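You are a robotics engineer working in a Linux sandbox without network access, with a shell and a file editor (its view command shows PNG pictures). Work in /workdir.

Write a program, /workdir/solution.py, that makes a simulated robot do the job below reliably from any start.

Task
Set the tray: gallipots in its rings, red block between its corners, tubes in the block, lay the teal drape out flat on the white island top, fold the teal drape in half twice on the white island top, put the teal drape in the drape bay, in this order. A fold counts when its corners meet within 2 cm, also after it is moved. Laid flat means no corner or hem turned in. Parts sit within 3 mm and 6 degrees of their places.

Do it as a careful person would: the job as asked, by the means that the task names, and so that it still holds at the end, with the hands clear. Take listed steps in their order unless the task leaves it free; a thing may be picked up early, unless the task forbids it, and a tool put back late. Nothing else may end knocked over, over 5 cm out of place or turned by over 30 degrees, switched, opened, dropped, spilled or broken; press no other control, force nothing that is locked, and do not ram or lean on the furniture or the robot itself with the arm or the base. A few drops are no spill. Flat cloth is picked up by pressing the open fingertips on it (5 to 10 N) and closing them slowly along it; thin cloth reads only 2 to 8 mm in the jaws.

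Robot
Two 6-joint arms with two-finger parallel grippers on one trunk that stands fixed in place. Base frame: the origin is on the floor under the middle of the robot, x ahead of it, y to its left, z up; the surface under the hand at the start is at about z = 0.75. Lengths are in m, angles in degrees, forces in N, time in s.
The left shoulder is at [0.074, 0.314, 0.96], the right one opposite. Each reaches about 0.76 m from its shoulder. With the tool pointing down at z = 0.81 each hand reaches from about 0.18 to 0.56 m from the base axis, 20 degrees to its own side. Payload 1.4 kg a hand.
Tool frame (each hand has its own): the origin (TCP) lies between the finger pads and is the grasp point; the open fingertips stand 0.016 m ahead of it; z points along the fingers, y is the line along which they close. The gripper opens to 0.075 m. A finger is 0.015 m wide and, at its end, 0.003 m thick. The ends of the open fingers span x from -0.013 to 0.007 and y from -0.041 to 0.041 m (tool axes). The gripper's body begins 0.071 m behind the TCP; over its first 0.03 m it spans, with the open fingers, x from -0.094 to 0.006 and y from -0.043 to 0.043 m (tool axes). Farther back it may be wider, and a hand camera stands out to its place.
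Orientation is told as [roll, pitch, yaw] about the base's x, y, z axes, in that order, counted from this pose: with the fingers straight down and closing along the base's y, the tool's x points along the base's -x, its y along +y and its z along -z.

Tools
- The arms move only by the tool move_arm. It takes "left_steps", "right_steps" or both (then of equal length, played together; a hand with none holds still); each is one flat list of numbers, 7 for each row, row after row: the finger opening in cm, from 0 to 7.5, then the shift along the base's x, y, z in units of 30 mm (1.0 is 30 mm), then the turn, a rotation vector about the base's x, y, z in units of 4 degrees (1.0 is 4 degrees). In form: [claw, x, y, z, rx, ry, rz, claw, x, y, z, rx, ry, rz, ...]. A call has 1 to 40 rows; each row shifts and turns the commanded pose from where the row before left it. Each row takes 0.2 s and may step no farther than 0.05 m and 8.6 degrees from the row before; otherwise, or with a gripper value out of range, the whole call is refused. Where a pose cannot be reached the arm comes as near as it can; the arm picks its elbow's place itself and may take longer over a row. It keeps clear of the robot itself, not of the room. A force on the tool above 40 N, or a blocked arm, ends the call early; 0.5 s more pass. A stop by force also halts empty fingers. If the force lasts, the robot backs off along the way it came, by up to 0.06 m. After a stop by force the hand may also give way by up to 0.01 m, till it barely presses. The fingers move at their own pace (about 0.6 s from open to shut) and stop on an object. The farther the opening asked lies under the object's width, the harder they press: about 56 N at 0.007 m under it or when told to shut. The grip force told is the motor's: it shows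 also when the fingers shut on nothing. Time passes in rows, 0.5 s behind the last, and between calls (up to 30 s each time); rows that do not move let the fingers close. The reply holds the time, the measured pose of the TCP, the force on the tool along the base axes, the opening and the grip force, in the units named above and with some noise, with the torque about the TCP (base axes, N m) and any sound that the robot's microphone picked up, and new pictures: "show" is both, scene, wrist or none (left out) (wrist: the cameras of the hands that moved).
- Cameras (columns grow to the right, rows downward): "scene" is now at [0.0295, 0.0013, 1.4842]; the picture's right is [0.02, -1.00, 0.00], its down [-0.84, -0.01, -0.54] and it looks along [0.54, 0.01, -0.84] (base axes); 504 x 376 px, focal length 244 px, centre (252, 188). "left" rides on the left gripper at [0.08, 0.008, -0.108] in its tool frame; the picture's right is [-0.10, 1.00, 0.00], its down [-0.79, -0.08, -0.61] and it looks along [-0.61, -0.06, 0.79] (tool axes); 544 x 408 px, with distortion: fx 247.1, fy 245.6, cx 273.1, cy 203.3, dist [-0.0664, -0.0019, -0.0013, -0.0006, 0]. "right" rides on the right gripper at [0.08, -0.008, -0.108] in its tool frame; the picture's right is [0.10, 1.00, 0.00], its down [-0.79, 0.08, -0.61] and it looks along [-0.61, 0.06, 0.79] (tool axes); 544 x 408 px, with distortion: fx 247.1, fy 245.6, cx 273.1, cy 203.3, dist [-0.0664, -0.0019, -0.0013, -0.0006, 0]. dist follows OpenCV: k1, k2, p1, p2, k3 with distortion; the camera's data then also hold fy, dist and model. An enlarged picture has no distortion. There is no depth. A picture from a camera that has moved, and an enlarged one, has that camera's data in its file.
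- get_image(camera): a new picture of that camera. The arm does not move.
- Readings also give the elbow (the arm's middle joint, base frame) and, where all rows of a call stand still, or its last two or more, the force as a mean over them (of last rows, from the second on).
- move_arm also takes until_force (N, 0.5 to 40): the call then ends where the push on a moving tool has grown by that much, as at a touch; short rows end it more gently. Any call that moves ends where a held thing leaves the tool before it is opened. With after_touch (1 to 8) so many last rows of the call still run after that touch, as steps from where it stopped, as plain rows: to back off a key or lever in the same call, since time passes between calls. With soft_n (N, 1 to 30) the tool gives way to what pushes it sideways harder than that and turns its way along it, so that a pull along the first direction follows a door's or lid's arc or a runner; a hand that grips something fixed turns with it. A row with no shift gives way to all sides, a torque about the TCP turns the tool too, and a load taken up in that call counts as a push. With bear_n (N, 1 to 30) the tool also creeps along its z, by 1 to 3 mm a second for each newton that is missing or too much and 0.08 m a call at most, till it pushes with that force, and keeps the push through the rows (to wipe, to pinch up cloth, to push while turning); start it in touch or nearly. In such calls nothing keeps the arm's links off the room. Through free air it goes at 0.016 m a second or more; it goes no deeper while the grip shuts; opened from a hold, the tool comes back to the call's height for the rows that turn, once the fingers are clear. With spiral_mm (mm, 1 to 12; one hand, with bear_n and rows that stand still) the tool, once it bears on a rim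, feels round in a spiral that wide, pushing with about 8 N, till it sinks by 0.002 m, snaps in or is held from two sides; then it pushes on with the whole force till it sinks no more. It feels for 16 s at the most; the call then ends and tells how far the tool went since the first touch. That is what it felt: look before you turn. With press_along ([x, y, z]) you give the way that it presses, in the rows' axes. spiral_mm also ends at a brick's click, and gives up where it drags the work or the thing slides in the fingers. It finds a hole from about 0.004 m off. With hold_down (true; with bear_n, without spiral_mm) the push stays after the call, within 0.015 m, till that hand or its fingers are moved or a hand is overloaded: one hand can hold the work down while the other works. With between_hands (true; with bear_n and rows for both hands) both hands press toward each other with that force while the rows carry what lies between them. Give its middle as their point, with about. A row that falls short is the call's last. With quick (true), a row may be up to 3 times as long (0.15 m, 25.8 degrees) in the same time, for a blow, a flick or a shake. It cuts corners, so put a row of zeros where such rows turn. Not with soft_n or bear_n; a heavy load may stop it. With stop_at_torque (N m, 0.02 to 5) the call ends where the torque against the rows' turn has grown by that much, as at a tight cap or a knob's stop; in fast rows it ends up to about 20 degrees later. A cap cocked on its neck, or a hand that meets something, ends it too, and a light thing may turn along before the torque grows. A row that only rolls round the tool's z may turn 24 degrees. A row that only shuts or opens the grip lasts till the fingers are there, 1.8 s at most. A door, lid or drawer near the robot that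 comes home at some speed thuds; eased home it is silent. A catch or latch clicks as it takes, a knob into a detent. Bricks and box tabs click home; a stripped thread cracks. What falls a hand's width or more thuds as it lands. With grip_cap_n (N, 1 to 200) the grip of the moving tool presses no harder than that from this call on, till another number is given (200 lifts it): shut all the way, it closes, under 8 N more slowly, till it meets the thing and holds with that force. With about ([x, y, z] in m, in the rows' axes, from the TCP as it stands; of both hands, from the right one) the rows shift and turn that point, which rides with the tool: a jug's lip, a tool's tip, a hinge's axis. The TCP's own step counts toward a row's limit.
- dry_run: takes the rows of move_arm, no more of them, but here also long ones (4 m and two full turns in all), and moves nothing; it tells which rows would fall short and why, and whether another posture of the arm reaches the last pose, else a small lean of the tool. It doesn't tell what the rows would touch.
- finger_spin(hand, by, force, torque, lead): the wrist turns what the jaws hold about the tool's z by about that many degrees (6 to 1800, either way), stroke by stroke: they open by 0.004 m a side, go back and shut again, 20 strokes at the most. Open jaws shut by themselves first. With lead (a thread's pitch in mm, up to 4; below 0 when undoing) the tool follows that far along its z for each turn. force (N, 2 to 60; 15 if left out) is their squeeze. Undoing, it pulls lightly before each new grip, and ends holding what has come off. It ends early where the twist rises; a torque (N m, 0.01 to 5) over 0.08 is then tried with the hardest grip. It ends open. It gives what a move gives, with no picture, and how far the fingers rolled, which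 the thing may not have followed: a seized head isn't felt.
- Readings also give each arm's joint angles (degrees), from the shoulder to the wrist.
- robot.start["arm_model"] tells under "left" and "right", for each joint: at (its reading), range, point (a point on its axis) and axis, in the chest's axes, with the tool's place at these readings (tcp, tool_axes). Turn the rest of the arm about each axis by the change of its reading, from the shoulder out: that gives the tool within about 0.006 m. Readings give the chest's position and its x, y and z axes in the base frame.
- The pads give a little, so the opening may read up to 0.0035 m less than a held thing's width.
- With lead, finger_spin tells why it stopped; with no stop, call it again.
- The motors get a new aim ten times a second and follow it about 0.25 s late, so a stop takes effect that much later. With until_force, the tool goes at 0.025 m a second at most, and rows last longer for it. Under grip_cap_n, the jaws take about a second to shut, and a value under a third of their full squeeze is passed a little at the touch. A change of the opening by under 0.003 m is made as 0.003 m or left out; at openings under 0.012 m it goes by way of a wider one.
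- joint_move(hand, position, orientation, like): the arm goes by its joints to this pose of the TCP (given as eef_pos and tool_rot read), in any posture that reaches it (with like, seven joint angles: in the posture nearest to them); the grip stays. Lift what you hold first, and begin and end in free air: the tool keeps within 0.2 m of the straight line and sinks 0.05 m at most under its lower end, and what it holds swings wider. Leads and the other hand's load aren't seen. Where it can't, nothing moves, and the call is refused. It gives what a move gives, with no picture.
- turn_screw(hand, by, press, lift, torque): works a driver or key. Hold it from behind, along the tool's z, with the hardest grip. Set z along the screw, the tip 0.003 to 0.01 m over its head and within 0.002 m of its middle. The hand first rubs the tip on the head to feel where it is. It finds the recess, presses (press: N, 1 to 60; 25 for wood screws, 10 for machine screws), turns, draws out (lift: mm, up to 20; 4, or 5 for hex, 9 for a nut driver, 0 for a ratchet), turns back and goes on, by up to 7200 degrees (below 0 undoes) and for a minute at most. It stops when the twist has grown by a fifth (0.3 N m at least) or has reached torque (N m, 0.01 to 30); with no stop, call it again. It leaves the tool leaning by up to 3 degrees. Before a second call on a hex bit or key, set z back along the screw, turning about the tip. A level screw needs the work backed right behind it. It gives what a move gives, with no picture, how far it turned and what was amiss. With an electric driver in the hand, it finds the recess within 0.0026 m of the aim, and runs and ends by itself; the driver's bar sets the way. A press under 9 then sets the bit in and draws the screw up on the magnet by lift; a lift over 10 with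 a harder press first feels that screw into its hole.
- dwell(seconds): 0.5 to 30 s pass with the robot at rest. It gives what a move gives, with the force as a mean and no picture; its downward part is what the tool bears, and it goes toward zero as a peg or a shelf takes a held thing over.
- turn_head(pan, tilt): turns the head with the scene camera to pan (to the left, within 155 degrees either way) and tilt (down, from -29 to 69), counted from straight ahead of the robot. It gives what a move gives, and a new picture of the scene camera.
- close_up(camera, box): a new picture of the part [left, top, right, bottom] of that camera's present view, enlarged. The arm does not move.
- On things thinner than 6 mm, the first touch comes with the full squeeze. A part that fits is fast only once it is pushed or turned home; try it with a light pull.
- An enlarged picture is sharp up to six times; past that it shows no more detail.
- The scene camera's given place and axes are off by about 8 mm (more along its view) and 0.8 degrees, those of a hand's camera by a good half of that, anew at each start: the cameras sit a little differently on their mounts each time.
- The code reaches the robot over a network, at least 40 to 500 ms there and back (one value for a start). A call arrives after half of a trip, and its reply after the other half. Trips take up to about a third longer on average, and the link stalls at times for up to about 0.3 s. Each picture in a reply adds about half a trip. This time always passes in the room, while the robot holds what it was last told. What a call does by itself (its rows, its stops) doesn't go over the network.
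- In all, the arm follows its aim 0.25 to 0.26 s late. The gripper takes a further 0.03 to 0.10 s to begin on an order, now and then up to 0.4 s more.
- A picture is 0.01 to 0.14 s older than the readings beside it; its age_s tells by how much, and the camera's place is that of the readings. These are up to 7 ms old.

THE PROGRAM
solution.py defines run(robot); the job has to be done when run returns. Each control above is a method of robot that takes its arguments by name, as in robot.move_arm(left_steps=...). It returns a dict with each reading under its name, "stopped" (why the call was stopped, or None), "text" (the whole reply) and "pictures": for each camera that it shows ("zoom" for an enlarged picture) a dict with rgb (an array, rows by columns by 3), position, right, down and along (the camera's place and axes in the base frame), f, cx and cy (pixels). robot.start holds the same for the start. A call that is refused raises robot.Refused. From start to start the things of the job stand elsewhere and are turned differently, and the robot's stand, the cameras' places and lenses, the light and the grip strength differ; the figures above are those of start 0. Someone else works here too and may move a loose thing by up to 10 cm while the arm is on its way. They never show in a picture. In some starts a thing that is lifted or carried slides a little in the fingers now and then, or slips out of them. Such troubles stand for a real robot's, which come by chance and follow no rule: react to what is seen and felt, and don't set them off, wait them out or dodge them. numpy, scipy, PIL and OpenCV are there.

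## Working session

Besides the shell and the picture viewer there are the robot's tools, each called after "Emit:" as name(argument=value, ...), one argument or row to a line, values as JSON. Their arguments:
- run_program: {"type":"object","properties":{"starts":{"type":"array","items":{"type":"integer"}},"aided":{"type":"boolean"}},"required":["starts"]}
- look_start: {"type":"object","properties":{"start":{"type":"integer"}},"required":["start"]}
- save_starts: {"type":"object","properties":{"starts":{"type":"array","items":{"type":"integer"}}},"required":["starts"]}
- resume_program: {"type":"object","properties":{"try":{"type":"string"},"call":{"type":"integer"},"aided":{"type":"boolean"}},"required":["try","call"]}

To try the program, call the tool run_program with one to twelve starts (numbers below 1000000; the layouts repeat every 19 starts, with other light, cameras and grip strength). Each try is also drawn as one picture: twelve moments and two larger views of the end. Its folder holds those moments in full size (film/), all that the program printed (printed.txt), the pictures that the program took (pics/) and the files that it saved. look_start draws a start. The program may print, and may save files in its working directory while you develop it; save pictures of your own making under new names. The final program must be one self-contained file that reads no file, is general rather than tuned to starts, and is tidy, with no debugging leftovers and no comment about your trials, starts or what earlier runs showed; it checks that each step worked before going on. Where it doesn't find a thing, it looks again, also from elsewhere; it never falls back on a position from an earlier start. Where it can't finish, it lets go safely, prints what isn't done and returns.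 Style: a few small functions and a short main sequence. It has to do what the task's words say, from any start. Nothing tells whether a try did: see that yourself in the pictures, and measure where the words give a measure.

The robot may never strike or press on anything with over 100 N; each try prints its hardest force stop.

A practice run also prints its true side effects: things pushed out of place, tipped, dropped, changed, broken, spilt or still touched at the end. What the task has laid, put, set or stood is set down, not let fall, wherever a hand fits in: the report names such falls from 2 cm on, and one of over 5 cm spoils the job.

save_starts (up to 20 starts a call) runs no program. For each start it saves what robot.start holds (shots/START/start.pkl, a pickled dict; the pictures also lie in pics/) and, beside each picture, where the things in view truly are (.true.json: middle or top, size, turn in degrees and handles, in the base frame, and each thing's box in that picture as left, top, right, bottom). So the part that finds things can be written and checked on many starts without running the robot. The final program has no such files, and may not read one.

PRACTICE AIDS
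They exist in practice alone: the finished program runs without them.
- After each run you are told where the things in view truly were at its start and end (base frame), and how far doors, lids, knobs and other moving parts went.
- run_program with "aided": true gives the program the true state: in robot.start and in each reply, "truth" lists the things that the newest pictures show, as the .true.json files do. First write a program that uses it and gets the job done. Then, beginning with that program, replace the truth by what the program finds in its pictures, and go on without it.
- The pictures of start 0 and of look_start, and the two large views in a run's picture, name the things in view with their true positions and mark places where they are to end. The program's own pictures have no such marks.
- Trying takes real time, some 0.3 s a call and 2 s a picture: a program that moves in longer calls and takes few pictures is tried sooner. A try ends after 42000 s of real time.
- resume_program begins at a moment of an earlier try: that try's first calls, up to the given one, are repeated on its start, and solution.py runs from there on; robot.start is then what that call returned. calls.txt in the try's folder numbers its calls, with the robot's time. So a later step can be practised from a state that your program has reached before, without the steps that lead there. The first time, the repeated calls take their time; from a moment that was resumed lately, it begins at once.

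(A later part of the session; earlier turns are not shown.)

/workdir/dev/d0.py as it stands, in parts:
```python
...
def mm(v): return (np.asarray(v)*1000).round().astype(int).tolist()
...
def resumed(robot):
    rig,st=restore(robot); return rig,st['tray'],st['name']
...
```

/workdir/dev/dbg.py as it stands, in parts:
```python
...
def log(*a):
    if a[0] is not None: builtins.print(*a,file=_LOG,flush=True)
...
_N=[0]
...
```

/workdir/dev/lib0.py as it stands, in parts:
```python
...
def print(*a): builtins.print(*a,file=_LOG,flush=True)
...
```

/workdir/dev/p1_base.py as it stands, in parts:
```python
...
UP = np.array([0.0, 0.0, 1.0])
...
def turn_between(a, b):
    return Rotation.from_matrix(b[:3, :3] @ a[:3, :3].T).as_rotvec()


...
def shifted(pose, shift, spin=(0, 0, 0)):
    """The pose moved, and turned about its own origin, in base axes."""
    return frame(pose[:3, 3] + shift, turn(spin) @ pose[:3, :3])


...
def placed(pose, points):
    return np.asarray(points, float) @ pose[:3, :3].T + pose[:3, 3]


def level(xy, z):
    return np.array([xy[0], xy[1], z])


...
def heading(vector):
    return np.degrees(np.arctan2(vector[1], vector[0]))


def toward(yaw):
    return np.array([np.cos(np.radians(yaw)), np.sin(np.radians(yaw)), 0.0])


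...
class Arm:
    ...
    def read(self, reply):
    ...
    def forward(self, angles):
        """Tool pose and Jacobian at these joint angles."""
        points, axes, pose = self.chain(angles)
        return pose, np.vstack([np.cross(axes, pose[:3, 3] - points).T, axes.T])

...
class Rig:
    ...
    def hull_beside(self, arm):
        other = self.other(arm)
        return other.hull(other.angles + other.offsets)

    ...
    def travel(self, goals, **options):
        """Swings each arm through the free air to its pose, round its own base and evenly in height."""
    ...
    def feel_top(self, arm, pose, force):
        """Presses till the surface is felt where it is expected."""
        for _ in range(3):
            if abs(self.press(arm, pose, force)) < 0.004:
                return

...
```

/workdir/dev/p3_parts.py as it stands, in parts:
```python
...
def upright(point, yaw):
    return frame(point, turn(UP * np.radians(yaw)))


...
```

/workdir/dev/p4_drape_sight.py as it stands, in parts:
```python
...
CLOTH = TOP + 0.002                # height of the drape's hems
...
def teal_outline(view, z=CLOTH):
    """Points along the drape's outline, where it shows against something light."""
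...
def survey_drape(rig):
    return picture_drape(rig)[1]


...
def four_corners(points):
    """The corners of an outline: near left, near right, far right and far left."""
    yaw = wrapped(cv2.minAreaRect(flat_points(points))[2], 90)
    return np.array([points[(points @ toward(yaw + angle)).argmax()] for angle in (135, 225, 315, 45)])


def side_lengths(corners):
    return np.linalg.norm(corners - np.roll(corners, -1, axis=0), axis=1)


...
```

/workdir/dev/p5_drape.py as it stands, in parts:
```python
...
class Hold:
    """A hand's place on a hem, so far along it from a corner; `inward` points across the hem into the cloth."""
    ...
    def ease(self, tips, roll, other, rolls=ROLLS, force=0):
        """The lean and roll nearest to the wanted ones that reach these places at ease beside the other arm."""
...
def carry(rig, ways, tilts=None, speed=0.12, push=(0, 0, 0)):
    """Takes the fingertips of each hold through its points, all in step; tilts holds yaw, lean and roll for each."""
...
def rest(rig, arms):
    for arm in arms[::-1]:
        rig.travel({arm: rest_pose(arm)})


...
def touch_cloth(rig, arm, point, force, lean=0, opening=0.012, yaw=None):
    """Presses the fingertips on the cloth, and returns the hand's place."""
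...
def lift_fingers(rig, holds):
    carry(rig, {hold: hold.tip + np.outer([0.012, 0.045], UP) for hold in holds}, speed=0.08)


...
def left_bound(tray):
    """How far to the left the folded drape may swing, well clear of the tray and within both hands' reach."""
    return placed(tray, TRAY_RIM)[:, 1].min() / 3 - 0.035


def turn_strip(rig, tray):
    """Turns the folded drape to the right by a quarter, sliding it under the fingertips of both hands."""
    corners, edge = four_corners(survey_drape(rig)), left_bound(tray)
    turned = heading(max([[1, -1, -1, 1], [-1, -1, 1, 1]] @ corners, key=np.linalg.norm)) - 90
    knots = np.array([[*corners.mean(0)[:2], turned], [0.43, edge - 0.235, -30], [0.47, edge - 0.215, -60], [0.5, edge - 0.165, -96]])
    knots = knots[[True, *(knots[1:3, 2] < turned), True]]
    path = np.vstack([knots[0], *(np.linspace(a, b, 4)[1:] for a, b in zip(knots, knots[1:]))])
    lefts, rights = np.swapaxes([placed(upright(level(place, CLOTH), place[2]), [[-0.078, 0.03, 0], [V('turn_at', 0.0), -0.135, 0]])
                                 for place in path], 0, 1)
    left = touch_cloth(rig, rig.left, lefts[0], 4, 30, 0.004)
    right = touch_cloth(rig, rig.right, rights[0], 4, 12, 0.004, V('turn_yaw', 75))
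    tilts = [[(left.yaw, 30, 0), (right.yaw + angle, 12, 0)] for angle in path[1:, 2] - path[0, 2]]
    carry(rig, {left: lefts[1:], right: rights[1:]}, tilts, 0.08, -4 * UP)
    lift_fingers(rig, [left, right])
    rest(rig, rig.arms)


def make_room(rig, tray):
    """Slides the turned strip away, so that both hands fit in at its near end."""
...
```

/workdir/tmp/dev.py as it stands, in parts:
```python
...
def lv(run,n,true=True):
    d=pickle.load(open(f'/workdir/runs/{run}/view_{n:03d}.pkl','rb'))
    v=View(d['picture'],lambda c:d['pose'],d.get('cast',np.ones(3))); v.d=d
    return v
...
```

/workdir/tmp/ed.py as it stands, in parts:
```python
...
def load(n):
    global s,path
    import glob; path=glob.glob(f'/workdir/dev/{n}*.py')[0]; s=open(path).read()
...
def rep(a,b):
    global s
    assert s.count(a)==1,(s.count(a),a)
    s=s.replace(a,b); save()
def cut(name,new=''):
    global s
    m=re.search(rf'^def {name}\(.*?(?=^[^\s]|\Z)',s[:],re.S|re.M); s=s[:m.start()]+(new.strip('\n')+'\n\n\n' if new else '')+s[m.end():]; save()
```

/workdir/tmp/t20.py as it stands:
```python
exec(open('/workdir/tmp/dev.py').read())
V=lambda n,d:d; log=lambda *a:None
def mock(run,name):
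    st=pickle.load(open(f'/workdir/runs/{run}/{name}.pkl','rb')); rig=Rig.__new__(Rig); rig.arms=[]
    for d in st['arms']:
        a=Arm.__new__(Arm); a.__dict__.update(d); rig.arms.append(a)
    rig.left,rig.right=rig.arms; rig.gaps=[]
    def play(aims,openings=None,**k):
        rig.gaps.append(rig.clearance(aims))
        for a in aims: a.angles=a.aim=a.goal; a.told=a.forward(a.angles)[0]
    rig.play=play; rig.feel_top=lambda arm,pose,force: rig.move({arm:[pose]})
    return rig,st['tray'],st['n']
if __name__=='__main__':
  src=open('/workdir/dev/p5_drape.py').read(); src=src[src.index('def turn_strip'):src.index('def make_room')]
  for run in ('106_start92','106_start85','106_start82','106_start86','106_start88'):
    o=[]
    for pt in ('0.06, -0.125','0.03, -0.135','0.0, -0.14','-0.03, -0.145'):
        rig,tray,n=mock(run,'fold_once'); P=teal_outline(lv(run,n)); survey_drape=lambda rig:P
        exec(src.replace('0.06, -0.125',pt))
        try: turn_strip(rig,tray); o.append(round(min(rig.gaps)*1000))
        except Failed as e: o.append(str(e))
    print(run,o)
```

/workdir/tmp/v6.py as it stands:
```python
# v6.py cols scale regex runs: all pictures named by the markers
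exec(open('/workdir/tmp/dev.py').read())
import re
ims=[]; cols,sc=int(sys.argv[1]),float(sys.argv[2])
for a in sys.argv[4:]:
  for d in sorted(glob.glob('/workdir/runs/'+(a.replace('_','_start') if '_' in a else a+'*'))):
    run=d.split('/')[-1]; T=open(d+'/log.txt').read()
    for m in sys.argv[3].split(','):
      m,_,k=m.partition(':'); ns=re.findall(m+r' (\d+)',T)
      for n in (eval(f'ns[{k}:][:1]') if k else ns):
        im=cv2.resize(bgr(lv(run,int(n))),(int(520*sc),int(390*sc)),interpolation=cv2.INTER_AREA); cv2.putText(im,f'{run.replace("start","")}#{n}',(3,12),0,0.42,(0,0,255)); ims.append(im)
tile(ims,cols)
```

```bash
cd /workdir && cat dev/p1_base.py
```

```text
"""Sets the transfer tray, then spreads the teal drape, folds it twice and lays it in its bay."""
import cv2
import numpy as np
from scipy.optimize import least_squares
from scipy.spatial.transform import Rotation

TOP = 0.75                     # height of the island top
FLOOR = TOP + 0.004            # height of the tray's floor
UP = np.array([0.0, 0.0, 1.0])
FINGERS_DOWN = np.diag([-1.0, 1.0, -1.0])
OPEN = 0.075


class Failed(Exception):
    """A step did not work, and trying again has not helped."""


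class Slipped(Failed):
    """A thing has left its place or the fingers; the step can begin again."""


# ---------------------------------------------------------------- geometry

def turn(vector):
    return cv2.Rodrigues(np.asarray(vector, float))[0]


def turn_between(a, b):
    return Rotation.from_matrix(b[:3, :3] @ a[:3, :3].T).as_rotvec()


def frame(origin, axes=np.eye(3)):
    pose = np.eye(4)
    pose[:3, :3], pose[:3, 3] = axes, origin
    return pose


def shifted(pose, shift, spin=(0, 0, 0)):
    """The pose moved, and turned about its own origin, in base axes."""
    return frame(pose[:3, 3] + shift, turn(spin) @ pose[:3, :3])


def gap(a, b):
    return np.r_[b[:3, 3] - a[:3, 3], turn_between(a, b)]


def placed(pose, points):
    return np.asarray(points, float) @ pose[:3, :3].T + pose[:3, 3]


def level(xy, z):
    return np.array([xy[0], xy[1], z])


def unit(vector):
    return vector / np.linalg.norm(vector, axis=-1, keepdims=True)


def heading(vector):
    return np.degrees(np.arctan2(vector[1], vector[0]))


def toward(yaw):
    return np.array([np.cos(np.radians(yaw)), np.sin(np.radians(yaw)), 0.0])


def wrapped(angle, period=360):
    return (angle + period / 2) % period - period / 2


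def hand_pose(point, yaw, lean=0.0):
    """Tool pose with a level closing line, the fingers leaning towards yaw."""
    return frame(point, turn(UP * np.radians(yaw)) @ turn([0, -np.radians(lean), 0]) @ FINGERS_DOWN)


class View:
    """A picture with its camera: `told` is the camera's pose as read, `pose` the corrected one."""

    def __init__(self, picture, correct, cast):
        axes = np.stack([picture["right"], picture["down"], picture["along"]], axis=1)
        self.told = frame(picture["position"], Rotation.from_matrix(axes).as_matrix())
        self.correct = correct
        self.refresh()
        self.lens = np.array([[picture["f"], 0, picture["cx"] - 0.5],
                              [0, picture.get("fy", picture["f"]), picture["cy"] - 0.5], [0, 0, 1]])
        self.dist = np.array(picture.get("dist", np.zeros(5)), float)
        self.rgb = (picture["rgb"] / cast).astype(np.float32)
        self.size = np.array(self.rgb.shape[1::-1])

    def refresh(self):
        self.pose = self.correct(self.told)

    @property
    def origin(self):
        return self.pose[:3, 3]

    def project(self, points):
        local = placed(np.linalg.inv(self.pose), points)
        flat = local[..., :2] / np.maximum(local[..., 2:], 1e-3)
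        x, y = np.moveaxis(np.clip(flat, -1.6, 1.6), -1, 0)
        k1, k2, p1, p2, k3 = self.dist
        r2 = x * x + y * y
        k = 1 + r2 * (k1 + r2 * (k2 + r2 * k3))
        bent = [x * k + 2 * p1 * x * y + p2 * (r2 + 2 * x * x), y * k + 2 * p2 * x * y + p1 * (r2 + 2 * y * y)]
        return np.stack(bent, axis=-1) * self.lens.diagonal()[:2] + self.lens[:2, 2]

    def local_rays(self, pixels):
        pixels = np.asarray(pixels, float).reshape(-1, 1, 2)
        if not len(pixels):
            return np.zeros((0, 3))
        flat = cv2.undistortPointsIter(pixels, self.lens, self.dist, None, None, (3, 20, 1e-6))[:, 0]
        return np.c_[flat, np.ones(len(flat))]

    def rays(self, pixels):
        return self.local_rays(pixels) @ self.pose[:3, :3].T

    def on_level(self, pixels, z):
        return meet_level(self.origin, self.rays(pixels), z)

    def shows(self, pixels, margin=3):
        return np.all((pixels > margin) & (pixels < self.size - 1 - margin), axis=-1)

    def sample(self, image, points):
        return sample(image, self.project(points))


def meet_level(origin, rays, z):
    return origin + rays * ((z - origin[2]) / np.minimum(rays[:, 2], -1e-6))[:, None]


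def sample(image, pixels):
    """Image values at fractional pixels, which come as rows by columns by 2."""
    pixels = pixels.astype(np.float32)
    return cv2.remap(image, pixels[..., 0], pixels[..., 1], cv2.INTER_LINEAR, borderMode=cv2.BORDER_REPLICATE)


def colour_cast(rgb):
    """A camera's colour cast, judged from the lighter ones of the pixels that are nearly grey."""
    some = rgb[::4, ::4].reshape(-1, 3).astype(float)
    some = some[(some.max(1) < 250) & (some.min(1) > 0.55 * some.max(1)) & (some.min(1) > 50)]
    if len(some) < 200:
        return np.ones(3)
    some = some[some[:, 0] >= np.median(some[:, 0])]
    return np.median(some / some.mean(1, keepdims=True), axis=0)


# ---------------------------------------------------------------- arms

JOINTS = [0, 1, 3, 4, 5, 6]                                    # the third reading is no joint
FRICTION = np.radians([0.2, 0.55, 0.45, 0.45, 0.4, 0.35])      # how far a moving joint trails its aim
STIFFNESS = np.array([80.0, 80, 80, 20, 10, 10])               # N m / rad
SAG = 0.00015                                                  # m / N by which the arm bends unread
ELBOW_BENT = np.radians(27)
STAND = np.array([0.176, 0.44, 0.858])                          # the arms keep out of this box round the robot
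HAND_BALLS = np.array([[0.08, 0, -0.108, 0.026], [0.03, 0, -0.14, 0.015],          # camera and its rod
                       [-0.044, 0.018, -0.112, 0.046], [-0.044, -0.018, -0.112, 0.046],
                       [-0.01, 0.042, -0.09, 0.018], [-0.01, -0.042, -0.09, 0.018], [-0.03, 0, -0.06, 0.035],
                       [-0.08, 0.03, -0.066, 0.018], [-0.08, 0, -0.066, 0.018], [-0.08, -0.03, -0.066, 0.018]])
LINK_RADII = (0.06, 0.045, 0.04, 0.04)
NO_BALLS = np.zeros((0, 4))


class Arm:
    """Kinematics of one arm, with the errors of its joint readings and of its camera's mount."""

    def __init__(self, side, start):
        model, chest = start["arm_model"][side], np.array(start["chest position"])
        self.side = side
        self.zero = np.radians(model["at"])[JOINTS]
        self.limits = np.radians(model["range"])[JOINTS] + np.radians([4, -4])
        self.limits[2, 0] = ELBOW_BENT
        self.points = np.array(model["point"])[JOINTS] + chest
        self.axes = unit(np.array(model["axis"])[JOINTS])
        self.tool = frame(model["tcp"] + chest, Rotation.from_matrix(np.transpose(model["tool_axes"])).as_matrix())
        self.offsets, self.mount = np.zeros(6), np.zeros(6)
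        self.lead = np.array([-FRICTION, FRICTION])   # aim minus angle, turning down and up
        self.way = np.zeros(6)
        self.obstacles = NO_BALLS
        self.read(start)
        self.aim, self.opening = self.angles, OPEN

    def read(self, reply):
        axes = Rotation.from_euler("xyz", reply[self.side + "_tool_rot"], degrees=True).as_matrix()
        told = frame(reply[self.side + "_eef_pos"], axes @ FINGERS_DOWN)
        self.angles = np.radians(reply[self.side + "_joint angles"])[JOINTS]
        pose, jacobian = self.forward(self.angles)
        weight = np.array([1, 1, 1, 0.1, 0.1, 0.1])
        self.angles = self.angles + damped_solve(jacobian * weight[:, None], gap(pose, told) * weight, 0.05)
        self.told = told
        self.width = reply[self.side + "_width"]
        self.force = np.array(reply[self.side + "_contact_force"])

    def chain(self, angles):
        """The joints' points and axes, and the tool's pose, at these joint angles."""
        chain, points, axes = np.eye(4), [], []
        for point, axis, angle in zip(self.points, self.axes, angles - self.zero):
            points.append(placed(chain, point))
            axes.append(chain[:3, :3] @ axis)
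            spin = turn(axis * angle)
            chain = chain @ frame(point - spin @ point, spin)
        return np.array(points), np.array(axes), chain @ self.tool

    def forward(self, angles):
        """Tool pose and Jacobian at these joint angles."""
        points, axes, pose = self.chain(angles)
        return pose, np.vstack([np.cross(axes, pose[:3, 3] - points).T, axes.T])

    def hull(self, angles):
        """Balls, as x, y, z and radius, that cover the hand and then the arm."""
        points, _, pose = self.chain(angles)
        links = [np.c_[np.linspace(a, b, 7), np.full(7, radius)]
                 for a, b, radius in zip(points[1:], points[2:], LINK_RADII)]
        return np.vstack([np.c_[placed(pose, HAND_BALLS[:, :3]), HAND_BALLS[:, 3]], *links])

    def solve(self, pose, angles=None):
        """Joint readings that put the tool at this true pose, and whether they reach it."""
        if angles is None:
            swing = np.radians(self.bearing(pose[:3, 3])) * self.axes[0, 2]
            angles = np.r_[swing, np.radians([25, 95, 50, 90, 0])]
        weight, miss = np.array([1, 1, 1, 0.2, 0.2, 0.2]), 0
        for _ in range(30):
            now, jacobian = self.forward(angles + self.offsets)
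            error = gap(now, pose) * weight
            if np.linalg.norm(error) < 5e-5 or abs(miss - np.linalg.norm(error)) < 0.01 * miss:
                break
            miss = np.linalg.norm(error)
            step = damped_solve(jacobian * weight[:, None], error, 0.01)
            angles = np.clip(angles + step * min(1, 0.4 / np.abs(step).max()), *self.limits.T)
        return angles, np.linalg.norm(error) < 1e-3

    def strain(self, pose, other=NO_BALLS, force=0):
        """How awkward a pose is: infinite where it is out of reach or the hand has no room."""
        angles, found = self.solve(pose)
        if not found or np.any(np.abs(angles[:, None] - self.limits) < 0.05) or self.room(angles, force) < 0:
            return np.inf
        crowding = max(0, 0.045 - ball_gap(self.hull(angles + self.offsets), other))
        return max(0, 50 - np.degrees(angles[2])) + 3000 * crowding

    def reaches(self, *poses):
        return all(self.strain(pose) < np.inf for pose in poses)

    def room(self, angles, force=0):
        """The hand's distance from the robot's stand, from the island and from what stands on it."""
        aim = angles + self.yielding(angles, -UP * force) if force else angles
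        told, true = self.hull(aim)[:len(HAND_BALLS)], self.hull(angles + self.offsets)
        stand = (np.abs(told[:, :3]) - told[:, 3:] - STAND).max(1).min()
        return min(stand, (true[:, 2] - true[:, 3]).min() - TOP - 0.006, ball_gap(true, self.obstacles))

    def yielding(self, angles, push):
        """How far the joints' aims have to lie beyond their angles for the tool to push so."""
        return self.forward(angles)[1][:3].T @ push / STIFFNESS

    def bearing(self, point):
        return heading(point - self.points[0])

    def true_tool(self, angles, told, offsets):
        return self.forward(angles + offsets)[0] @ np.linalg.inv(self.forward(angles)[0]) @ told

    @property
    def pose(self):
        return self.true_tool(self.angles, self.told, self.offsets)

    @property
    def point(self):
        return self.pose[:3, 3]

    def correct_by(self, shift):
        """Takes it that the tool truly lies shifted by so much from where it was thought to be."""
        self.offsets = self.offsets + damped_solve(self.forward(self.angles)[1], np.r_[shift, 0, 0, 0], 0.02)

    def camera_correction(self):
        """A function from the camera's told pose to its true one, for the present posture."""
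        angles, told = self.angles, self.told

        def correct(camera, errors=None):
            errors = np.r_[self.offsets, self.mount] if errors is None else errors
            on_tool = shifted(np.linalg.inv(told) @ camera, errors[6:9], errors[9:])
            return self.true_tool(angles, told, errors[:6]) @ on_tool
        return correct

    def aims(self, poses, push):
        """Joint aims that follow the poses, leading friction and pushing with the given force."""
        angles, aims = self.angles, []
        for pose in poses:
            before, angles = angles, self.solve(pose, angles)[0]
            if np.linalg.norm(self.forward(angles + self.offsets)[0][:3, 3] - pose[:3, 3]) > 0.01:
                raise Failed(f"a place is out of the {self.side} arm's reach")
            self.way = np.clip(self.way + (angles - before) / np.radians(0.06), -1, 1)
            lead = (self.lead[0] * (1 - self.way) + self.lead[1] * (1 + self.way)) / 2
            aims.append(angles + lead + self.yielding(angles, push))
        self.goal = angles
        return aims

    def learn_lead(self):
        self.aim = self.angles + np.clip(self.aim - self.angles, -0.035, 0.035)
        short = np.clip(self.goal - self.angles, -0.01, 0.01) * 0.6
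        self.lead += np.outer([1, 0], short * (self.way < -0.5)) + np.outer([0, 1], short * (self.way > 0.5))
        self.lead = np.clip(self.lead, np.array([-3 * FRICTION, -FRICTION]), np.array([FRICTION, 3 * FRICTION]))

    def row(self, aim, opening):
        step = gap(self.forward(self.aim)[0], self.forward(aim)[0])
        self.aim = aim
        return [opening * 100, *(step[:3] / 0.03), *(np.degrees(step[3:]) / 4)]


def ball_gap(some, others):
    gaps = np.linalg.norm(some[:, None, :3] - others[:, :3], axis=2) - some[:, 3:] - others[:, 3]
    return gaps.min(initial=1.0)


def damped_solve(matrix, wanted, damping):
    return matrix.T @ np.linalg.solve(matrix @ matrix.T + damping ** 2 * np.eye(len(wanted)), wanted)


def steps_needed(a, b, shift, degrees):
    step = gap(a, b)
    return max(1, int(np.ceil(max(np.linalg.norm(step[:3]) / shift, np.degrees(np.linalg.norm(step[3:])) / degrees))))


class Rig:
    """The robot: moves its arms along true poses and takes pictures with corrected cameras."""

    def __init__(self, robot):
        self.robot = robot
        self.left, self.right = self.arms = [Arm(side, robot.start) for side in ("left", "right")]
        self.head_errors = np.zeros(6)
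        self.casts = {camera: colour_cast(picture["rgb"]) for camera, picture in robot.start["pictures"].items()}
        self.scene = self.view(robot.start["pictures"]["scene"])
        self.eyes = {arm: (self.view(robot.start["pictures"][arm.side], arm), arm.pose) for arm in self.arms}

    def other(self, arm):
        return self.right if arm is self.left else self.left

    def hull_beside(self, arm):
        other = self.other(arm)
        return other.hull(other.angles + other.offsets)

    def view(self, picture, arm=None):
        if arm:
            return View(picture, arm.camera_correction(), self.casts[arm.side])
        return View(picture, self.correct_head, self.casts["scene"])

    def correct_head(self, camera, errors=None):
        errors = self.head_errors if errors is None else errors
        return camera @ frame(errors[:3], turn(errors[3:]))

    def call(self, tool, **arguments):
        reply = getattr(self.robot, tool)(**arguments)
        for arm in self.arms:
            if arm.side + "_eef_pos" in reply:
                arm.read(reply)
        return reply

    def look(self, arm=None):
        """A whole picture from this arm's camera, or from the head's."""
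        camera = arm.side if arm else "scene"
        view = self.view(self.call("get_image", camera=camera)["pictures"][camera], arm)
        if not arm:
            self.scene = view
        return view

    def zoom(self, points, arm=None):
        """A picture from this arm's camera, or from the head's, enlarged to hold these points."""
        whole = self.scene
        if arm:
            whole, hand = self.eyes[arm]
            points = placed(hand @ np.linalg.inv(arm.pose), points)
        pixels, size = whole.project(points), whole.size
        half = size / 2 * np.clip((np.ptp(pixels, axis=0) / size).max(), 1 / 6, 1)
        middle = np.clip((pixels.min(0) + pixels.max(0)) / 2, half, size - half)
        box = [int(round(edge)) for edge in (*(middle - half), *(middle + half))]
        return self.view(self.call("close_up", camera=arm.side if arm else "scene", box=box)["pictures"]["zoom"], arm)

    def play(self, aims, openings=None, **options):
        """Sends the arms through joint aims; returns why they were stopped, or None."""
        if self.clearance(aims) < 0.008:
            raise Failed("the arms would get in each other's way")
        rows, longest = {arm: [] for arm in aims}, (0.14, 24) if options.get("quick") else (0.047, 8)
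        for index in range(len(next(iter(aims.values())))):
            ends = {arm: (arm.aim, aims[arm][index]) for arm in aims}
            parts = max(steps_needed(arm.forward(a)[0], arm.forward(b)[0], *longest) for arm, (a, b) in ends.items())
            for arm, (a, b) in ends.items():
                opening = openings[arm][index] if openings else arm.opening
                rows[arm] += [arm.row(a + (b - a) * (part + 1) / parts, opening) for part in range(parts)]
                arm.opening = opening
        for first in range(0, len(next(iter(rows.values()))), 40):
            steps = {arm.side + "_steps": np.ravel(rows[arm][first:first + 40]).tolist() for arm in aims}
            reply = self.call("move_arm", **steps, **options)
            halted = [arm for arm in aims if reply["stopped"] or f"{arm.side} hand out of reach" in reply["text"]]
            for arm in halted:
                arm.aim, arm.way = arm.angles, np.zeros(6)
            if halted:
                return reply["stopped"] or "out of reach"
        return None

    def clearance(self, aims):
        """How near the arms come to each other on their way through these joint aims."""
        count = len(next(iter(aims.values())))
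        hulls = [[arm.hull(angles + arm.offsets) for angles in aims.get(arm, [arm.angles] * count)] for arm in self.arms]
        return min(map(ball_gap, *hulls))

    def move(self, paths, speed=0.18, push=(0, 0, 0), learn=True, **options):
        """Takes each arm in straight lines through its poses, all in step."""
        last, poses = {arm: arm.pose for arm in paths}, {arm: [] for arm in paths}
        for index in range(len(next(iter(paths.values())))):
            count = max(steps_needed(last[arm], paths[arm][index], speed * 0.2, 7.5) for arm in paths)
            for arm in paths:
                step = gap(last[arm], paths[arm][index])
                poses[arm] += [shifted(last[arm], step[:3] * part, step[3:] * part)
                               for part in np.arange(1, count + 1) / count]
                last[arm] = paths[arm][index]
        stopped = self.play({arm: arm.aims(poses[arm], np.array(push)) for arm in paths}, **options)
        if learn and not stopped and not np.any(push):
            for arm in paths:
                arm.learn_lead()
        return stopped

    def travel(self, goals, **options):
        """Swings each arm through the free air to its pose, round its own base and evenly in height."""
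        if not all(arm.solve(pose)[1] for arm, pose in goals.items()):
            raise Failed("a place is out of reach")
        ends = {arm: (arm.angles, arm.solve(pose)[0]) for arm, pose in goals.items()}
        count = max(max(steps_needed(arm.pose, goals[arm], 0.033, 5.5), int(np.abs(b - a).max() / 0.11))
                    for arm, (a, b) in ends.items())
        paths = {arm: [arm.forward(angles + arm.offsets)[0] for angles in np.linspace(a, b, count + 1)[1:]]
                 for arm, (a, b) in ends.items()}
        for arm, path in paths.items():
            for pose, z in zip(path, np.linspace(arm.point[2], path[-1][2, 3], count + 1)[1:]):
                pose[2, 3] = z
        return self.move(paths, speed=0.23, **options)

    def settle(self, poses, within=0.001, tries=4):
        """Repeats a move until friction leaves the tools no farther off than that."""
        for _ in range(tries):
            off = {arm: [pose] for arm, pose in poses.items() if np.linalg.norm(pose[:3, 3] - arm.point) > within}
            if not off or self.move(off):
                break

    def press(self, arm, pose, force):
        """Presses on a surface that is expected at this pose; returns how much lower it was felt."""
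        self.move({arm: [shifted(pose, UP * 0.012)]}, speed=0.1)
        stages = [(0.009, 0), (0.006, 0), (0.003, 0), (0, 0), (0, 1 / 3), (0, 2 / 3), (0, 1)]
        self.play({arm: [arm.aims([shifted(pose, UP * z)], -UP * force * part)[0] for z, part in stages]})
        lower = pose[2, 3] - arm.point[2] - force * SAG
        arm.correct_by(UP * lower)
        return lower

    def feel_top(self, arm, pose, force):
        """Presses till the surface is felt where it is expected."""
        for _ in range(3):
            if abs(self.press(arm, pose, force)) < 0.004:
                return

    def grip(self, arms, opening, steps=1, **options):
        openings = {arm: np.linspace(arm.opening, opening, steps + 1)[1:] for arm in arms}
        return self.play({arm: [arm.aim] * steps for arm in arms}, openings, **options)
```

```bash
cd /workdir && cat r.sh b.sh dev/e47.py tmp/ed.py; cat tmp/t12.py
```

```text
#!/bin/bash
# resume build: r.sh 065_2:fold1,065_0:46 files...
cd /workdir; python3 - "$1" <<'PY'
import sys,base64,pickle,re,glob,numpy as np
L=[]
for item in sys.argv[1].split(','):
    r,d=item.split(':'); r=r.replace('_','_start')
    if d.isdigit():
        v=pickle.load(open(f'runs/{r}/view_{int(d):03d}.pkl','rb')); casts={}
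        for f in sorted(glob.glob(f'runs/{r}/view_*.pkl')):
            w=pickle.load(open(f,'rb')); casts[w['side'] or 'scene']=w['cast']
            if len(casts)==3: break
        o=v['state'][0]['obstacles']; x=o[72,:3]-o[0,:3]; x/=np.linalg.norm(x); T=np.eye(4); T[:3,:3]=np.c_[x,np.cross([0,0,1],x),[0,0,1]]; T[:3,3]=o[0,:3]-T[:3,:3]@[-0.057,0.13,0.010]
        st=dict(arms=v['state'],head=v['head'],casts=casts,n=int(d),tray=T)
    else: st=pickle.load(open(f'runs/{r}/{d}.pkl','rb'))
    st['name']=d; st['run']=r
    m=re.search(rf"^{st['n']} ([0-9.]+)",open(f'runs/{r}/calls.txt').read(),re.M); st['time']=float(m.group(1)) if m else 0
    L.append(base64.b64encode(pickle.dumps(st))); print(r,d,'call',st['n'],st['time'])
open('tmp/state.py','w').write(f'STATE={L!r}\n')
PY
shift; ./b.sh tmp/state.py "$@"
#!/bin/bash
# development build: parts + debug hooks + experiment
cd /workdir; cat dev/p[0-9]_*.py dev/dbg.py "$@" > solution.py; python3 -m py_compile solution.py && python3 tmp/undef.py solution.py && date
P['play']=0.04
@guarded
def run(robot):
    rig,tray,name=resumed(robot); chain(rig,tray,*[fold_once,turn_strip,fold_again,stow][['lay_flat','fold_once','turned','fold_again'].index(name):3])
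import re
def load(n):
    global s,path
    import glob; path=glob.glob(f'/workdir/dev/{n}*.py')[0]; s=open(path).read()
def save(): open(path,'w').write(s)
def rep(a,b):
    global s
    assert s.count(a)==1,(s.count(a),a)
    s=s.replace(a,b); save()
def cut(name,new=''):
    global s
    m=re.search(rf'^def {name}\(.*?(?=^[^\s]|\Z)',s[:],re.S|re.M); s=s[:m.start()]+(new.strip('\n')+'\n\n\n' if new else '')+s[m.end():]; save()
exec(open('/workdir/tmp/dev.py').read())
import re
mm=lambda v:str((np.asarray(v)*1000).round().astype(int).tolist()).replace(' ','')
for r in sys.argv[1:]:
  for d in sorted(glob.glob(f'/workdir/runs/{r}*')):
    T=open(d+'/log.txt').read(); L=T.split('\n'); run=d.split('/')[-1]
    nxt=lambda i,s:min([k for k in range(i,len(L)) if s in L[k]] or [len(L)-1])
    m=nxt(0,'DUMP turned'); g=nxt(m,'key gather')
    z=[int(l.split()[0][1:]) for l in L[m:g] if 'close_up' in l and 'scene' in l]
    if not z: continue
    o=[]
    for n in (z[0],z[-1]):
        c=four_corners(teal_outline(lv(run,n))); o.append(f"{mm(side_lengths(c)-[.206,.353,.206,.353])} yaw {heading(c[2]+c[3]-c[0]-c[1]):.0f}/{heading(c[0]-c[1])-90:.0f}/{heading(c[3]-c[2])-90:.0f} {mm(c[0,:2])}")
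    fr=re.findall(r'NOTE free (.)\w+ \(?(None|\[[^\]]*\])','\n'.join(L[g:]))
    print(run.replace('start',''),re.findall(r'key V (\d)',T)[0],*o,' '.join(a+b.replace(' ','').replace('None','-') for a,b in fr))
```

```bash
cd /workdir && cp dev/p5_drape.py tmp/p5_112.py && python3 - <<'E'
exec(open('tmp/ed.py').read()); load('p5')
cut('turn_strip','''
def turn_strip(rig, tray):
    """Turns the folded drape to the right by a quarter, sliding it under the fingertips of both hands."""
    corners = four_corners(survey_drape(rig))
    turned = heading(max([[1, -1, -1, 1], [-1, -1, 1, 1]] @ corners, key=np.linalg.norm)) - 90
    knots = np.add(V('knots', [[0.43, -0.235, -30], [0.47, -0.215, -60], [0.5, -0.165, -96]]), [0, left_bound(tray), 0])
    knots = np.vstack([[*corners.mean(0)[:2], turned], knots[[*(knots[:2, 2] < turned), True]]])
    path = np.vstack([knots[0], *(np.linspace(a, b, 4)[1:] for a, b in zip(knots, knots[1:]))])
    lefts, rights = np.swapaxes([placed(upright(level(place, CLOTH), place[2]), V('spots', [[-0.078, 0.03, 0], [0, -0.135, 0]]))
                                 for place in path], 0, 1)
    left = touch_cloth(rig, rig.left, lefts[0], 4, V('left_lean', 30), 0.004, V('left_yaw', None))
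    right = touch_cloth(rig, rig.right, rights[0], 4, 12, 0.004, V('turn_yaw', 75))
    tilts = [[(left.yaw + angle * V('follow', 0), V('left_lean', 30), 0), (right.yaw + angle, 12, 0)] for angle in path[1:, 2] - path[0, 2]]
    carry(rig, {left: lefts[1:], right: rights[1:]}, tilts, V('turn_speed', 0.08), -4 * UP)
    lift_fingers(rig, [left, right])
    rest(rig, rig.arms)
''')
E
cat > tmp/t21.py <<'E'
__name__='x'
exec(open('/workdir/tmp/t20.py').read())
V=lambda n,d:Q.get(n,d)
for Q in eval(sys.argv[1]):
    o=[]
    for run in ('106_start92','106_start85','106_start82','106_start86','106_start88','112_start99'):
        rig,tray,n=mock(run,'fold_once'); P=teal_outline(lv(run,n)); survey_drape=lambda rig:P
        try: turn_strip(rig,tray); o.append(round(min(rig.gaps)*1000))
        except Failed as e: o.append(str(e)[17:35])
    print(Q,o)
E
python3 tmp/t21.py "[{}, dict(spots=[[-0.078,0.07,0],[0,-0.135,0]],knots=[[0.42,-0.235,-30],[0.45,-0.215,-60],[0.46,-0.165,-96]]), dict(spots=[[-0.078,0.09,0],[0,-0.12,0]],knots=[[0.41,-0.235,-30],[0.435,-0.215,-60],[0.44,-0.165,-96]]), dict(left_yaw=30,follow=0.75,left_lean=12), dict(left_yaw=30,follow=0.75,left_lean=12,spots=[[-0.078,0.07,0],[0,-0.135,0]],knots=[[0.42,-0.235,-30],[0.45,-0.215,-60],[0.46,-0.165,-96]])]"; python3 - <<'E'
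import json
for s in (0,4,9,3):
    for t in json.load(open(__import__('glob').glob(f'/workdir/shots/{s}/**/*scene.true.json',recursive=True)[0])):
        if 'island' in str(t)[:80]: print(s,str(t)[:400])
E
```

```text
{} [46, 41, 44, 43, 49, 44]
{'spots': [[-0.078, 0.07, 0], [0, -0.135, 0]], 'knots': [[0.42, -0.235, -30], [0.45, -0.215, -60], [0.46, -0.165, -96]]} [41, 52, 65, 46, 47, 40]
{'spots': [[-0.078, 0.09, 0], [0, -0.12, 0]], 'knots': [[0.41, -0.235, -30], [0.435, -0.215, -60], [0.44, -0.165, -96]]} [44, 47, 44, 46, 50, 41]
{'left_yaw': 30, 'follow': 0.75, 'left_lean': 12} [31, "of the left arm's ", 36, "of the left arm's ", 39, "of the left arm's "]
{'left_yaw': 30, 'follow': 0.75, 'left_lean': 12, 'spots': [[-0.078, 0.07, 0], [0, -0.135, 0]], 'knots': [[0.42, -0.235, -30], [0.45, -0.215, -60], [0.46, -0.165, -96]]} [44, "of the left arm's ", 42, "of the left arm's ", 45, "of the left arm's "]
```

```bash
cd /workdir && cat > dev/e48.py <<'E'
P['play']=0.04
P.update(spots=[[-0.078,0.085,0],[0.01,-0.125,0]],knots=[[0.415,-0.235,-30],[0.44,-0.215,-60],[0.445,-0.165,-96]])
def state(rig):
    c=four_corners(survey_drape(rig)); log('PEEK',_N[0]); print(mm(side_lengths(c)-[.206,.353,.206,.353]),'yaw',round(heading(c[2]+c[3]-c[0]-c[1])),round(heading(c[0]-c[1])-90),round(heading(c[3]-c[2])-90),mm(c[0,:2]))
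@guarded
def run(robot):
    rig,tray,name=resumed(robot); turn_strip(rig,tray); state(rig); make_room(rig,tray); state(rig)
E
./r.sh 112_99:fold_once,112_98:fold_once,106_92:fold_once,112_96:fold_once dev/d0.py dev/e48.py
```

```text
112_start99 fold_once call 87 185.5
112_start98 fold_once call 99 183.3
106_start92 fold_once call 106 213.6
112_start96 fold_once call 91 174.3
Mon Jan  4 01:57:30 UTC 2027
```

Emit:
resume_program(
  try="112_start99",
  call=87,
  aided=true,
)

```text
start 99: the program ran to its end; ended at 255 s after 29 calls; force stops 0; side effects: none; picture: runs/113_start99/film.png
truly, at the start (base frame, m): steel gallipot middle [0.306, 0.308, 0.765], turned -158.0 degrees; steel gallipot middle [0.438, 0.328, 0.765], turned -105.0 degrees; red tube block middle [0.497, 0.331, 0.764], turned -91.0 degrees; flushing tube middle [0.553, 0.345, 0.794], turned -90.0 degrees; flushing tube middle [0.597, 0.345, 0.794], turned -90.0 degrees; teal drape middle [0.443, -0.259, 0.756], its own corners [[0.305, -0.148, 0.751], [0.378, -0.493, 0.751], [0.554, -0.357, 0.751], [0.486, -0.026, 0.751]], 47% lying open; white island top top [0.525, -0.215, 0.75], turned -90.0 degrees; drape bay top [0.536, 0.13, 0.754], turned -90.0 degrees; transfer tray middle [0.478, 0.13, 0.76], turned -90.0 degrees; white tube stand middle [0.575, 0.345, 0.763], turned -90.0 degrees; island labels drawer middle [0.41, 0.065, 0.617], slid to 0.0 (shut 0.0, open 0.361)
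truly, at the end (base frame, m): steel gallipot middle [0.306, 0.308, 0.765], turned -158.0 degrees; steel gallipot middle [0.438, 0.328, 0.765], turned -105.0 degrees; red tube block middle [0.497, 0.331, 0.764], turned -91.0 degrees; flushing tube middle [0.553, 0.345, 0.794], turned -90.0 degrees; flushing tube middle [0.597, 0.345, 0.794], turned -90.0 degrees; teal drape middle [0.609, -0.244, 0.752], its own corners [[0.778, -0.36, 0.767], [0.431, -0.325, 0.762], [0.425, -0.318, 0.751], [0.78, -0.355, 0.751]], 51% lying open; white island top top [0.525, -0.215, 0.75], turned -90.0 degrees; drape bay top [0.536, 0.13, 0.754], turned -90.0 degrees; island denuding drawer middle [0.41, -0.545, 0.617], slid to 0.0 (shut 0.0, open 0.361)
truly, parts that move: island labels drawer slides from 0 (shut) to 361 (open) mm: 0 at the start, 0 to 0 on the way, 0 at the end; island denuding drawer slides from 0 (shut) to 361 (open) mm: 0 at the start, 0 to 0 on the way, 0 at the end; island tissue drawer slides from 0 (shut) to 361 (open) mm: 0 at the start, 0 to 0 on the way, 0 at the end; island blocks drawer slides from 0 (shut) to 361 (open) mm: 0 at the start, 0 to 0 on the way, 0 at the end; island fourth cable flap turns from 0 (shut) to 95 (open) degrees: -0 at the start, -0 to -0 on the way, -0 at the end; island third cable flap turns from 0 (shut) to 95 (open) degrees: -0 at the start, -0 to -0 on the way, -0 at the end
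[-7, 17, -2, -5] yaw -6 -5 1 [282, -68]
[-11, 23, -3, 8] yaw -7 -6 -2 [450, -115]
```

Emit:
resume_program(
  try="106_start92",
  call=106,
  aided=true,
)

```text
start 92: the program ran to its end; ended at 277 s after 29 calls; force stops 0; side effects: none; picture: runs/114_start92/film.png
truly, at the start (base frame, m): steel gallipot middle [0.262, 0.363, 0.765], turned -61.0 degrees; steel gallipot middle [0.371, 0.385, 0.765], turned -90.0 degrees; red tube block middle [0.444, 0.384, 0.764], turned -98.0 degrees; flushing tube middle [0.533, 0.353, 0.794], turned -83.0 degrees; flushing tube middle [0.577, 0.358, 0.794], turned -83.0 degrees; teal drape middle [0.407, -0.274, 0.756], its own corners [[0.333, -0.114, 0.751], [0.246, -0.456, 0.751], [0.464, -0.411, 0.751], [0.549, -0.084, 0.751]], 48% lying open; white island top top [0.475, -0.165, 0.75], turned -90.0 degrees; drape bay top [0.486, 0.18, 0.754], turned -90.0 degrees; transfer tray middle [0.428, 0.18, 0.76], turned -90.0 degrees; island labels drawer middle [0.36, 0.115, 0.617], slid to 0.0 (shut 0.0, open 0.361); white tube stand middle [0.555, 0.356, 0.763], turned -83.0 degrees
truly, at the end (base frame, m): steel gallipot middle [0.262, 0.363, 0.765], turned -61.0 degrees; steel gallipot middle [0.371, 0.385, 0.765], turned -90.0 degrees; red tube block middle [0.444, 0.384, 0.764], turned -98.0 degrees; flushing tube middle [0.533, 0.353, 0.794], turned -83.0 degrees; flushing tube middle [0.577, 0.358, 0.794], turned -83.0 degrees; teal drape middle [0.595, -0.218, 0.753], its own corners [[0.769, -0.326, 0.767], [0.421, -0.298, 0.766], [0.41, -0.294, 0.751], [0.767, -0.321, 0.751]], 50% lying open; white island top top [0.475, -0.165, 0.75], turned -90.0 degrees; drape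 bay top [0.486, 0.18, 0.754], turned -90.0 degrees; island denuding drawer middle [0.36, -0.495, 0.617], slid to 0.0 (shut 0.0, open 0.361); yellow carry incubator lid middle [0.329, -0.905, 0.913], turned to -0.0 degrees (shut 0.0, open 95.0); yellow carry incubator middle [0.34, -0.905, 0.838], turned 90.0 degrees
truly, parts that move: island labels drawer slides from 0 (shut) to 361 (open) mm: 0 at the start, 0 to 0 on the way, 0 at the end; island denuding drawer slides from 0 (shut) to 361 (open) mm: 0 at the start, 0 to 0 on the way, 0 at the end; yellow carry incubator lid turns from 0 (shut) to 95 (open) degrees: -0 at the start, -0 to -0 on the way, -0 at the end; island tissue drawer slides from 0 (shut) to 361 (open) mm: 0 at the start, 0 to 0 on the way, 0 at the end; island blocks drawer slides from 0 (shut) to 361 (open) mm: 0 at the start, 0 to 0 on the way, 0 at the end; island fourth cable flap turns from 0 (shut) to 95 (open) degrees: -0 at the start, -0 to -0 on the way, -0 at the end; island third cable flap turns from 0 (shut) to 95 (open) degrees: -0 at the start, -0 to -0 on the way, -0 at the end
[-4, 21, -5, -20] yaw -3 -3 8 [288, -44]
[-5, 26, -4, -4] yaw -7 -7 1 [437, -99]
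```

```bash
cd /workdir; python3 tmp/v6.py 4 0.7 PEEK 113 114; grep -n "" runs/112_start98/log.txt | sed -n '/DUMP lay_flat/,/DUMP fold_once/p' | grep -E "NOTE|DRAPE" | cut -c1-250; for s in 94 96 104; do echo $s; sed -n '/DUMP lay_flat/,/DUMP fold_once/p' runs/112_start$s/log.txt | grep -E "NOTE (free|scoop|fold_once)|DRAPE" | cut -c1-120; done
```

```text
91:NOTE press right -0.0003 lean 0 off 0.0006 J3 147
94:NOTE scoop right 0.0024 taken 0.0371 reach 0.0137
99:NOTE press left -0.001 lean 0 off -0.0 J3 108
102:NOTE scoop left 0.0024 taken 0.0365 reach 0.014
105:NOTE free right ([15, 2], [-34, 6])
107:NOTE free left ([10, -1], [-19, 3])
110:NOTE free right ([5, 1], [-29, 7])
112:NOTE free left ([-1, 3], [-20, 5])
115:NOTE free right ([2, 0], [-28, 7])
117:NOTE free left ([2, 0], [-18, 5])
122:DRAPE [[451, 57, 773], [484, -282, 774], [528, -289, 751], [513, 65, 751]] {'top_z': 0.804, 'lies_open': 0.51}
123:NOTE release [([451, 51, 777], 'took', [36, 14], 'z', [-0.33, -0.5, -0.8], 'y', [0.92, 0.03, -0.4]), ([461, -265, 774], 'took', [37, 14], 'z', [-0.3, -0.02, -0.95], 'y', [0.95, 0.03, -0.3])]
132:NOTE size [ 5.  4.  2. -7.] 8
134:DRAPE [[497, 70, 769], [522, -278, 769], [528, -289, 751], [513, 65, 751]] {'top_z': 0.769, 'lies_open': 0.52}
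135:NOTE fold_once [[-16, 5, 18], [-6, 11, 18]] max 24
94
NOTE scoop right 0.0024 taken 0.037 reach 0.0132
NOTE scoop left 0.0023 taken 0.0373 reach 0.0123
NOTE free right ([14, 1], [1, -5])
NOTE free left ([7, -1], [18, -2])
NOTE free right ([5, -2], [5, -6])
NOTE free left ([1, 1], [19, -1])
NOTE free right ([1, -1], [6, -7])
NOTE free left ([1, 1], [20, -1])
DRAPE [[421, 7, 771], [438, -335, 776], [477, -341, 751], [468, 15, 751]] {'top_z': 0.802, 'lies_open': 0.5}
DRAPE [[460, 13, 775], [483, -332, 764], [478, -341, 751], [468, 16, 751]] {'top_z': 0.775, 'lies_open': 0.5}
NOTE fold_once [[-8, -3, 24], [5, 9, 13]] max 25
96
NOTE scoop right 0.0022 taken 0.0355 reach 0.0136
NOTE scoop left 0.0022 taken 0.0371 reach 0.0148
NOTE free right ([11, -3], [-18, -9])
NOTE free left ([17, -1], [-2, -9])
NOTE free right ([4, 0], [-15, -8])
NOTE free left ([1, 2], [0, -7])
NOTE free right ([2, 0], [-13, -8])
NOTE free left ([0, 0], [0, -7])
DRAPE [[443, -1, 770], [450, -342, 777], [487, -351, 751], [492, 6, 752]] {'top_z': 0.803, 'lies_open': 0.5}
DRAPE [[460, -6, 774], [491, -341, 767], [487, -351, 751], [492, 6, 752]] {'top_z': 0.778, 'lies_open': 0.5}
NOTE fold_once [[-32, -12, 22], [4, 10, 16]] max 40
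104
NOTE scoop right 0.0024 taken 0.0353 reach 0.0149
NOTE scoop left 0.0024 taken 0.0362 reach 0.0147
NOTE free right ([-1, 2], [-13, -7])
NOTE free left ([15, 2], [10, -6])
NOTE free right ([5, 0], [-8, -7])
NOTE free left ([-3, -1], [7, -6])
NOTE free right ([2, -1], [-6, -8])
NOTE free left ([-1, 0], [6, -6])
DRAPE [[423, -97, 774], [427, -435, 777], [469, -442, 752], [468, -86, 751]] {'top_z': 0.809, 'lies_open': 0.5}
DRAPE [[469, -94, 770], [469, -434, 768], [468, -442, 751], [468, -85, 751]] {'top_z': 0.77, 'lies_open': 0.5}
NOTE fold_once [[1, -9, 19], [1, 8, 17]] max 21
```

View /workdir/tmp/m.png

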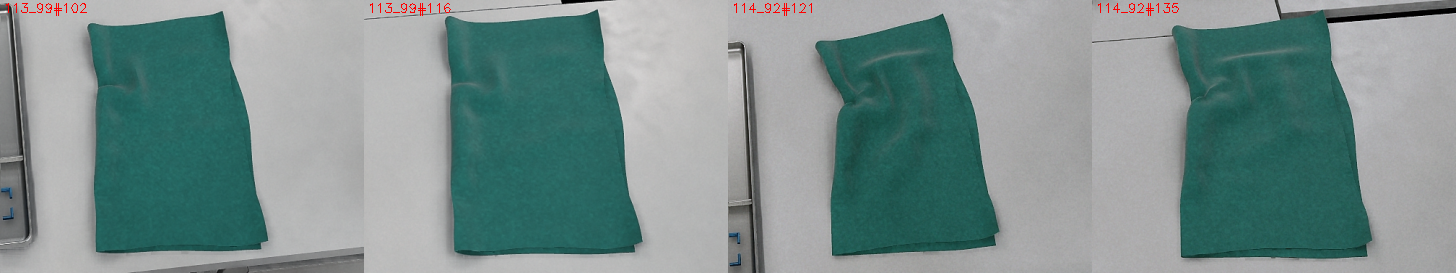

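```bash
cd /workdir && grep -n "touch_cloth" dev/p*.py && python3 - <<'E'
exec(open('tmp/ed.py').read()); load('p5')
cut('touch_cloth','''
def touch_cloth(rig, arm, point, force, opening=0.012, yaw=None, lean=0, roll=0):
    """Presses the fingertips on the cloth, rolled away from the shoulder by so much, and returns the hand's place."""
    tip, bearing = level(point, CLOTH), arm.bearing(point)
    hold = Hold(arm, tip, toward(bearing + 90), 0, toward(bearing), 0 if yaw is None else yaw - bearing, lean)
    pose = hold.pose(tip, *hold.ease([tip, tip + UP * 0.04], roll, rig.hull_beside(arm), [roll], force))
    arm.opening = opening
    rig.travel({arm: shifted(pose, UP * 0.04)})
    rig.feel_top(arm, pose, force)
    return hold
''')
rep("4, V('left_lean', 30), 0.004, V('left_yaw', None))","4, 0.004, V('left_yaw', -45), roll=V('left_roll', 24))")
rep("4, 12, 0.004, V('turn_yaw', 75))","4, 0.004, V('turn_yaw', 75), lean=12)")
rep("angle * V('follow', 0), V('left_lean', 30), 0)","angle * V('follow', 1.15), 0, V('left_roll', 24))")
rep("[[0.43, -0.235, -30], [0.47, -0.215, -60], [0.5, -0.165, -96]]","[[0.42, -0.235, -30], [0.445, -0.215, -60], [0.455, -0.165, -94]]")
rep("[[-0.078, 0.03, 0], [0, -0.135, 0]]","[[-0.075, 0.075, 0], [0.01, -0.128, 0]]")
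E
sed -i 's/rig.gaps.append(rig.clearance(aims))/rig.gaps.append(rig.clearance(aims)); rig.last=getattr(rig,"last",[])+[aims]/' tmp/t20.py
cat >> tmp/t21.py <<'E'
    a=rig.left; A=[m for m in rig.last if len(m)==2]
    if A:
        Ps=[a.forward(q+a.offsets)[0] for q in A[0][a]]; print('   twist',np.degrees(np.cumsum([turn_between(p,q)[2] for p,q in zip(Ps,Ps[1:])]))[::3].round(),'J6',np.degrees([A[0][a][0][5],A[0][a][-1][5]]).round(),'tilt',np.degrees([np.arccos(-p[2,2]) for p in Ps])[::3].round())
E
python3 tmp/t21.py "[{}, dict(left_yaw=-30,follow=1.25), dict(left_yaw=-15,follow=1.25), dict(left_roll=30,left_yaw=-30,follow=1.3)]"
```

```text
dev/p5_drape.py:253:def touch_cloth(rig, arm, point, force, lean=0, opening=0.012, yaw=None):
dev/p5_drape.py:270:    hold = touch_cloth(rig, arm, point, 5)
dev/p5_drape.py:483:    left = touch_cloth(rig, rig.left, lefts[0], 4, V('left_lean', 30), 0.004, V('left_yaw', None))
dev/p5_drape.py:484:    right = touch_cloth(rig, rig.right, rights[0], 4, 12, 0.004, V('turn_yaw', 75))
dev/p5_drape.py:545:        lift_fingers(rig, [touch_cloth(rig, rig.right, spot, 8, opening=OPEN, yaw=heading(along) + 90)])
{} [41, 44, 48, 39, 44, 40]
   twist [ -4. -19. -36. -52. -66. -78. -89.] J6 [   6. -109.] tilt [20. 20. 20. 20. 27. 25. 26. 25.]
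{'left_yaw': -30, 'follow': 1.25} [42, 46, 44, 42, 51, 42]
   twist [ -4. -20. -39. -56. -71. -84. -97.] J6 [  19. -104.] tilt [20. 20. 20. 25. 25. 25. 26. 25.]
{'left_yaw': -15, 'follow': 1.25} [46, 42, 43, 44, 53, 45]
   twist [ -4. -20. -38. -55. -71. -84. -96.] J6 [ 33. -89.] tilt [20. 20. 20. 25. 25. 26. 25. 25.]
{'left_roll': 30, 'left_yaw': -30, 'follow': 1.3} [41, 44, 47, 40, 47, 40]
   twist [ -4. -20. -39. -56. -72. -86. -99.] J6 [  19. -109.] tilt [25. 25. 25. 25. 25. 25. 26. 25.]
```

```bash
cd /workdir && python3 - <<'E'
exec(open('tmp/ed.py').read()); load('p5')
rep("V('left_yaw', -45)","V('left_yaw', -18)"); rep("V('follow', 1.15)","V('follow', 1.25)")
E
sed -i '/^P.update/d' dev/e48.py; ./r.sh 112_99:fold_once,112_98:fold_once,106_92:fold_once,112_96:fold_once dev/d0.py dev/e48.py
```

```text
112_start99 fold_once call 87 185.5
112_start98 fold_once call 99 183.3
106_start92 fold_once call 106 213.6
112_start96 fold_once call 91 174.3
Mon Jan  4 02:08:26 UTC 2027
```

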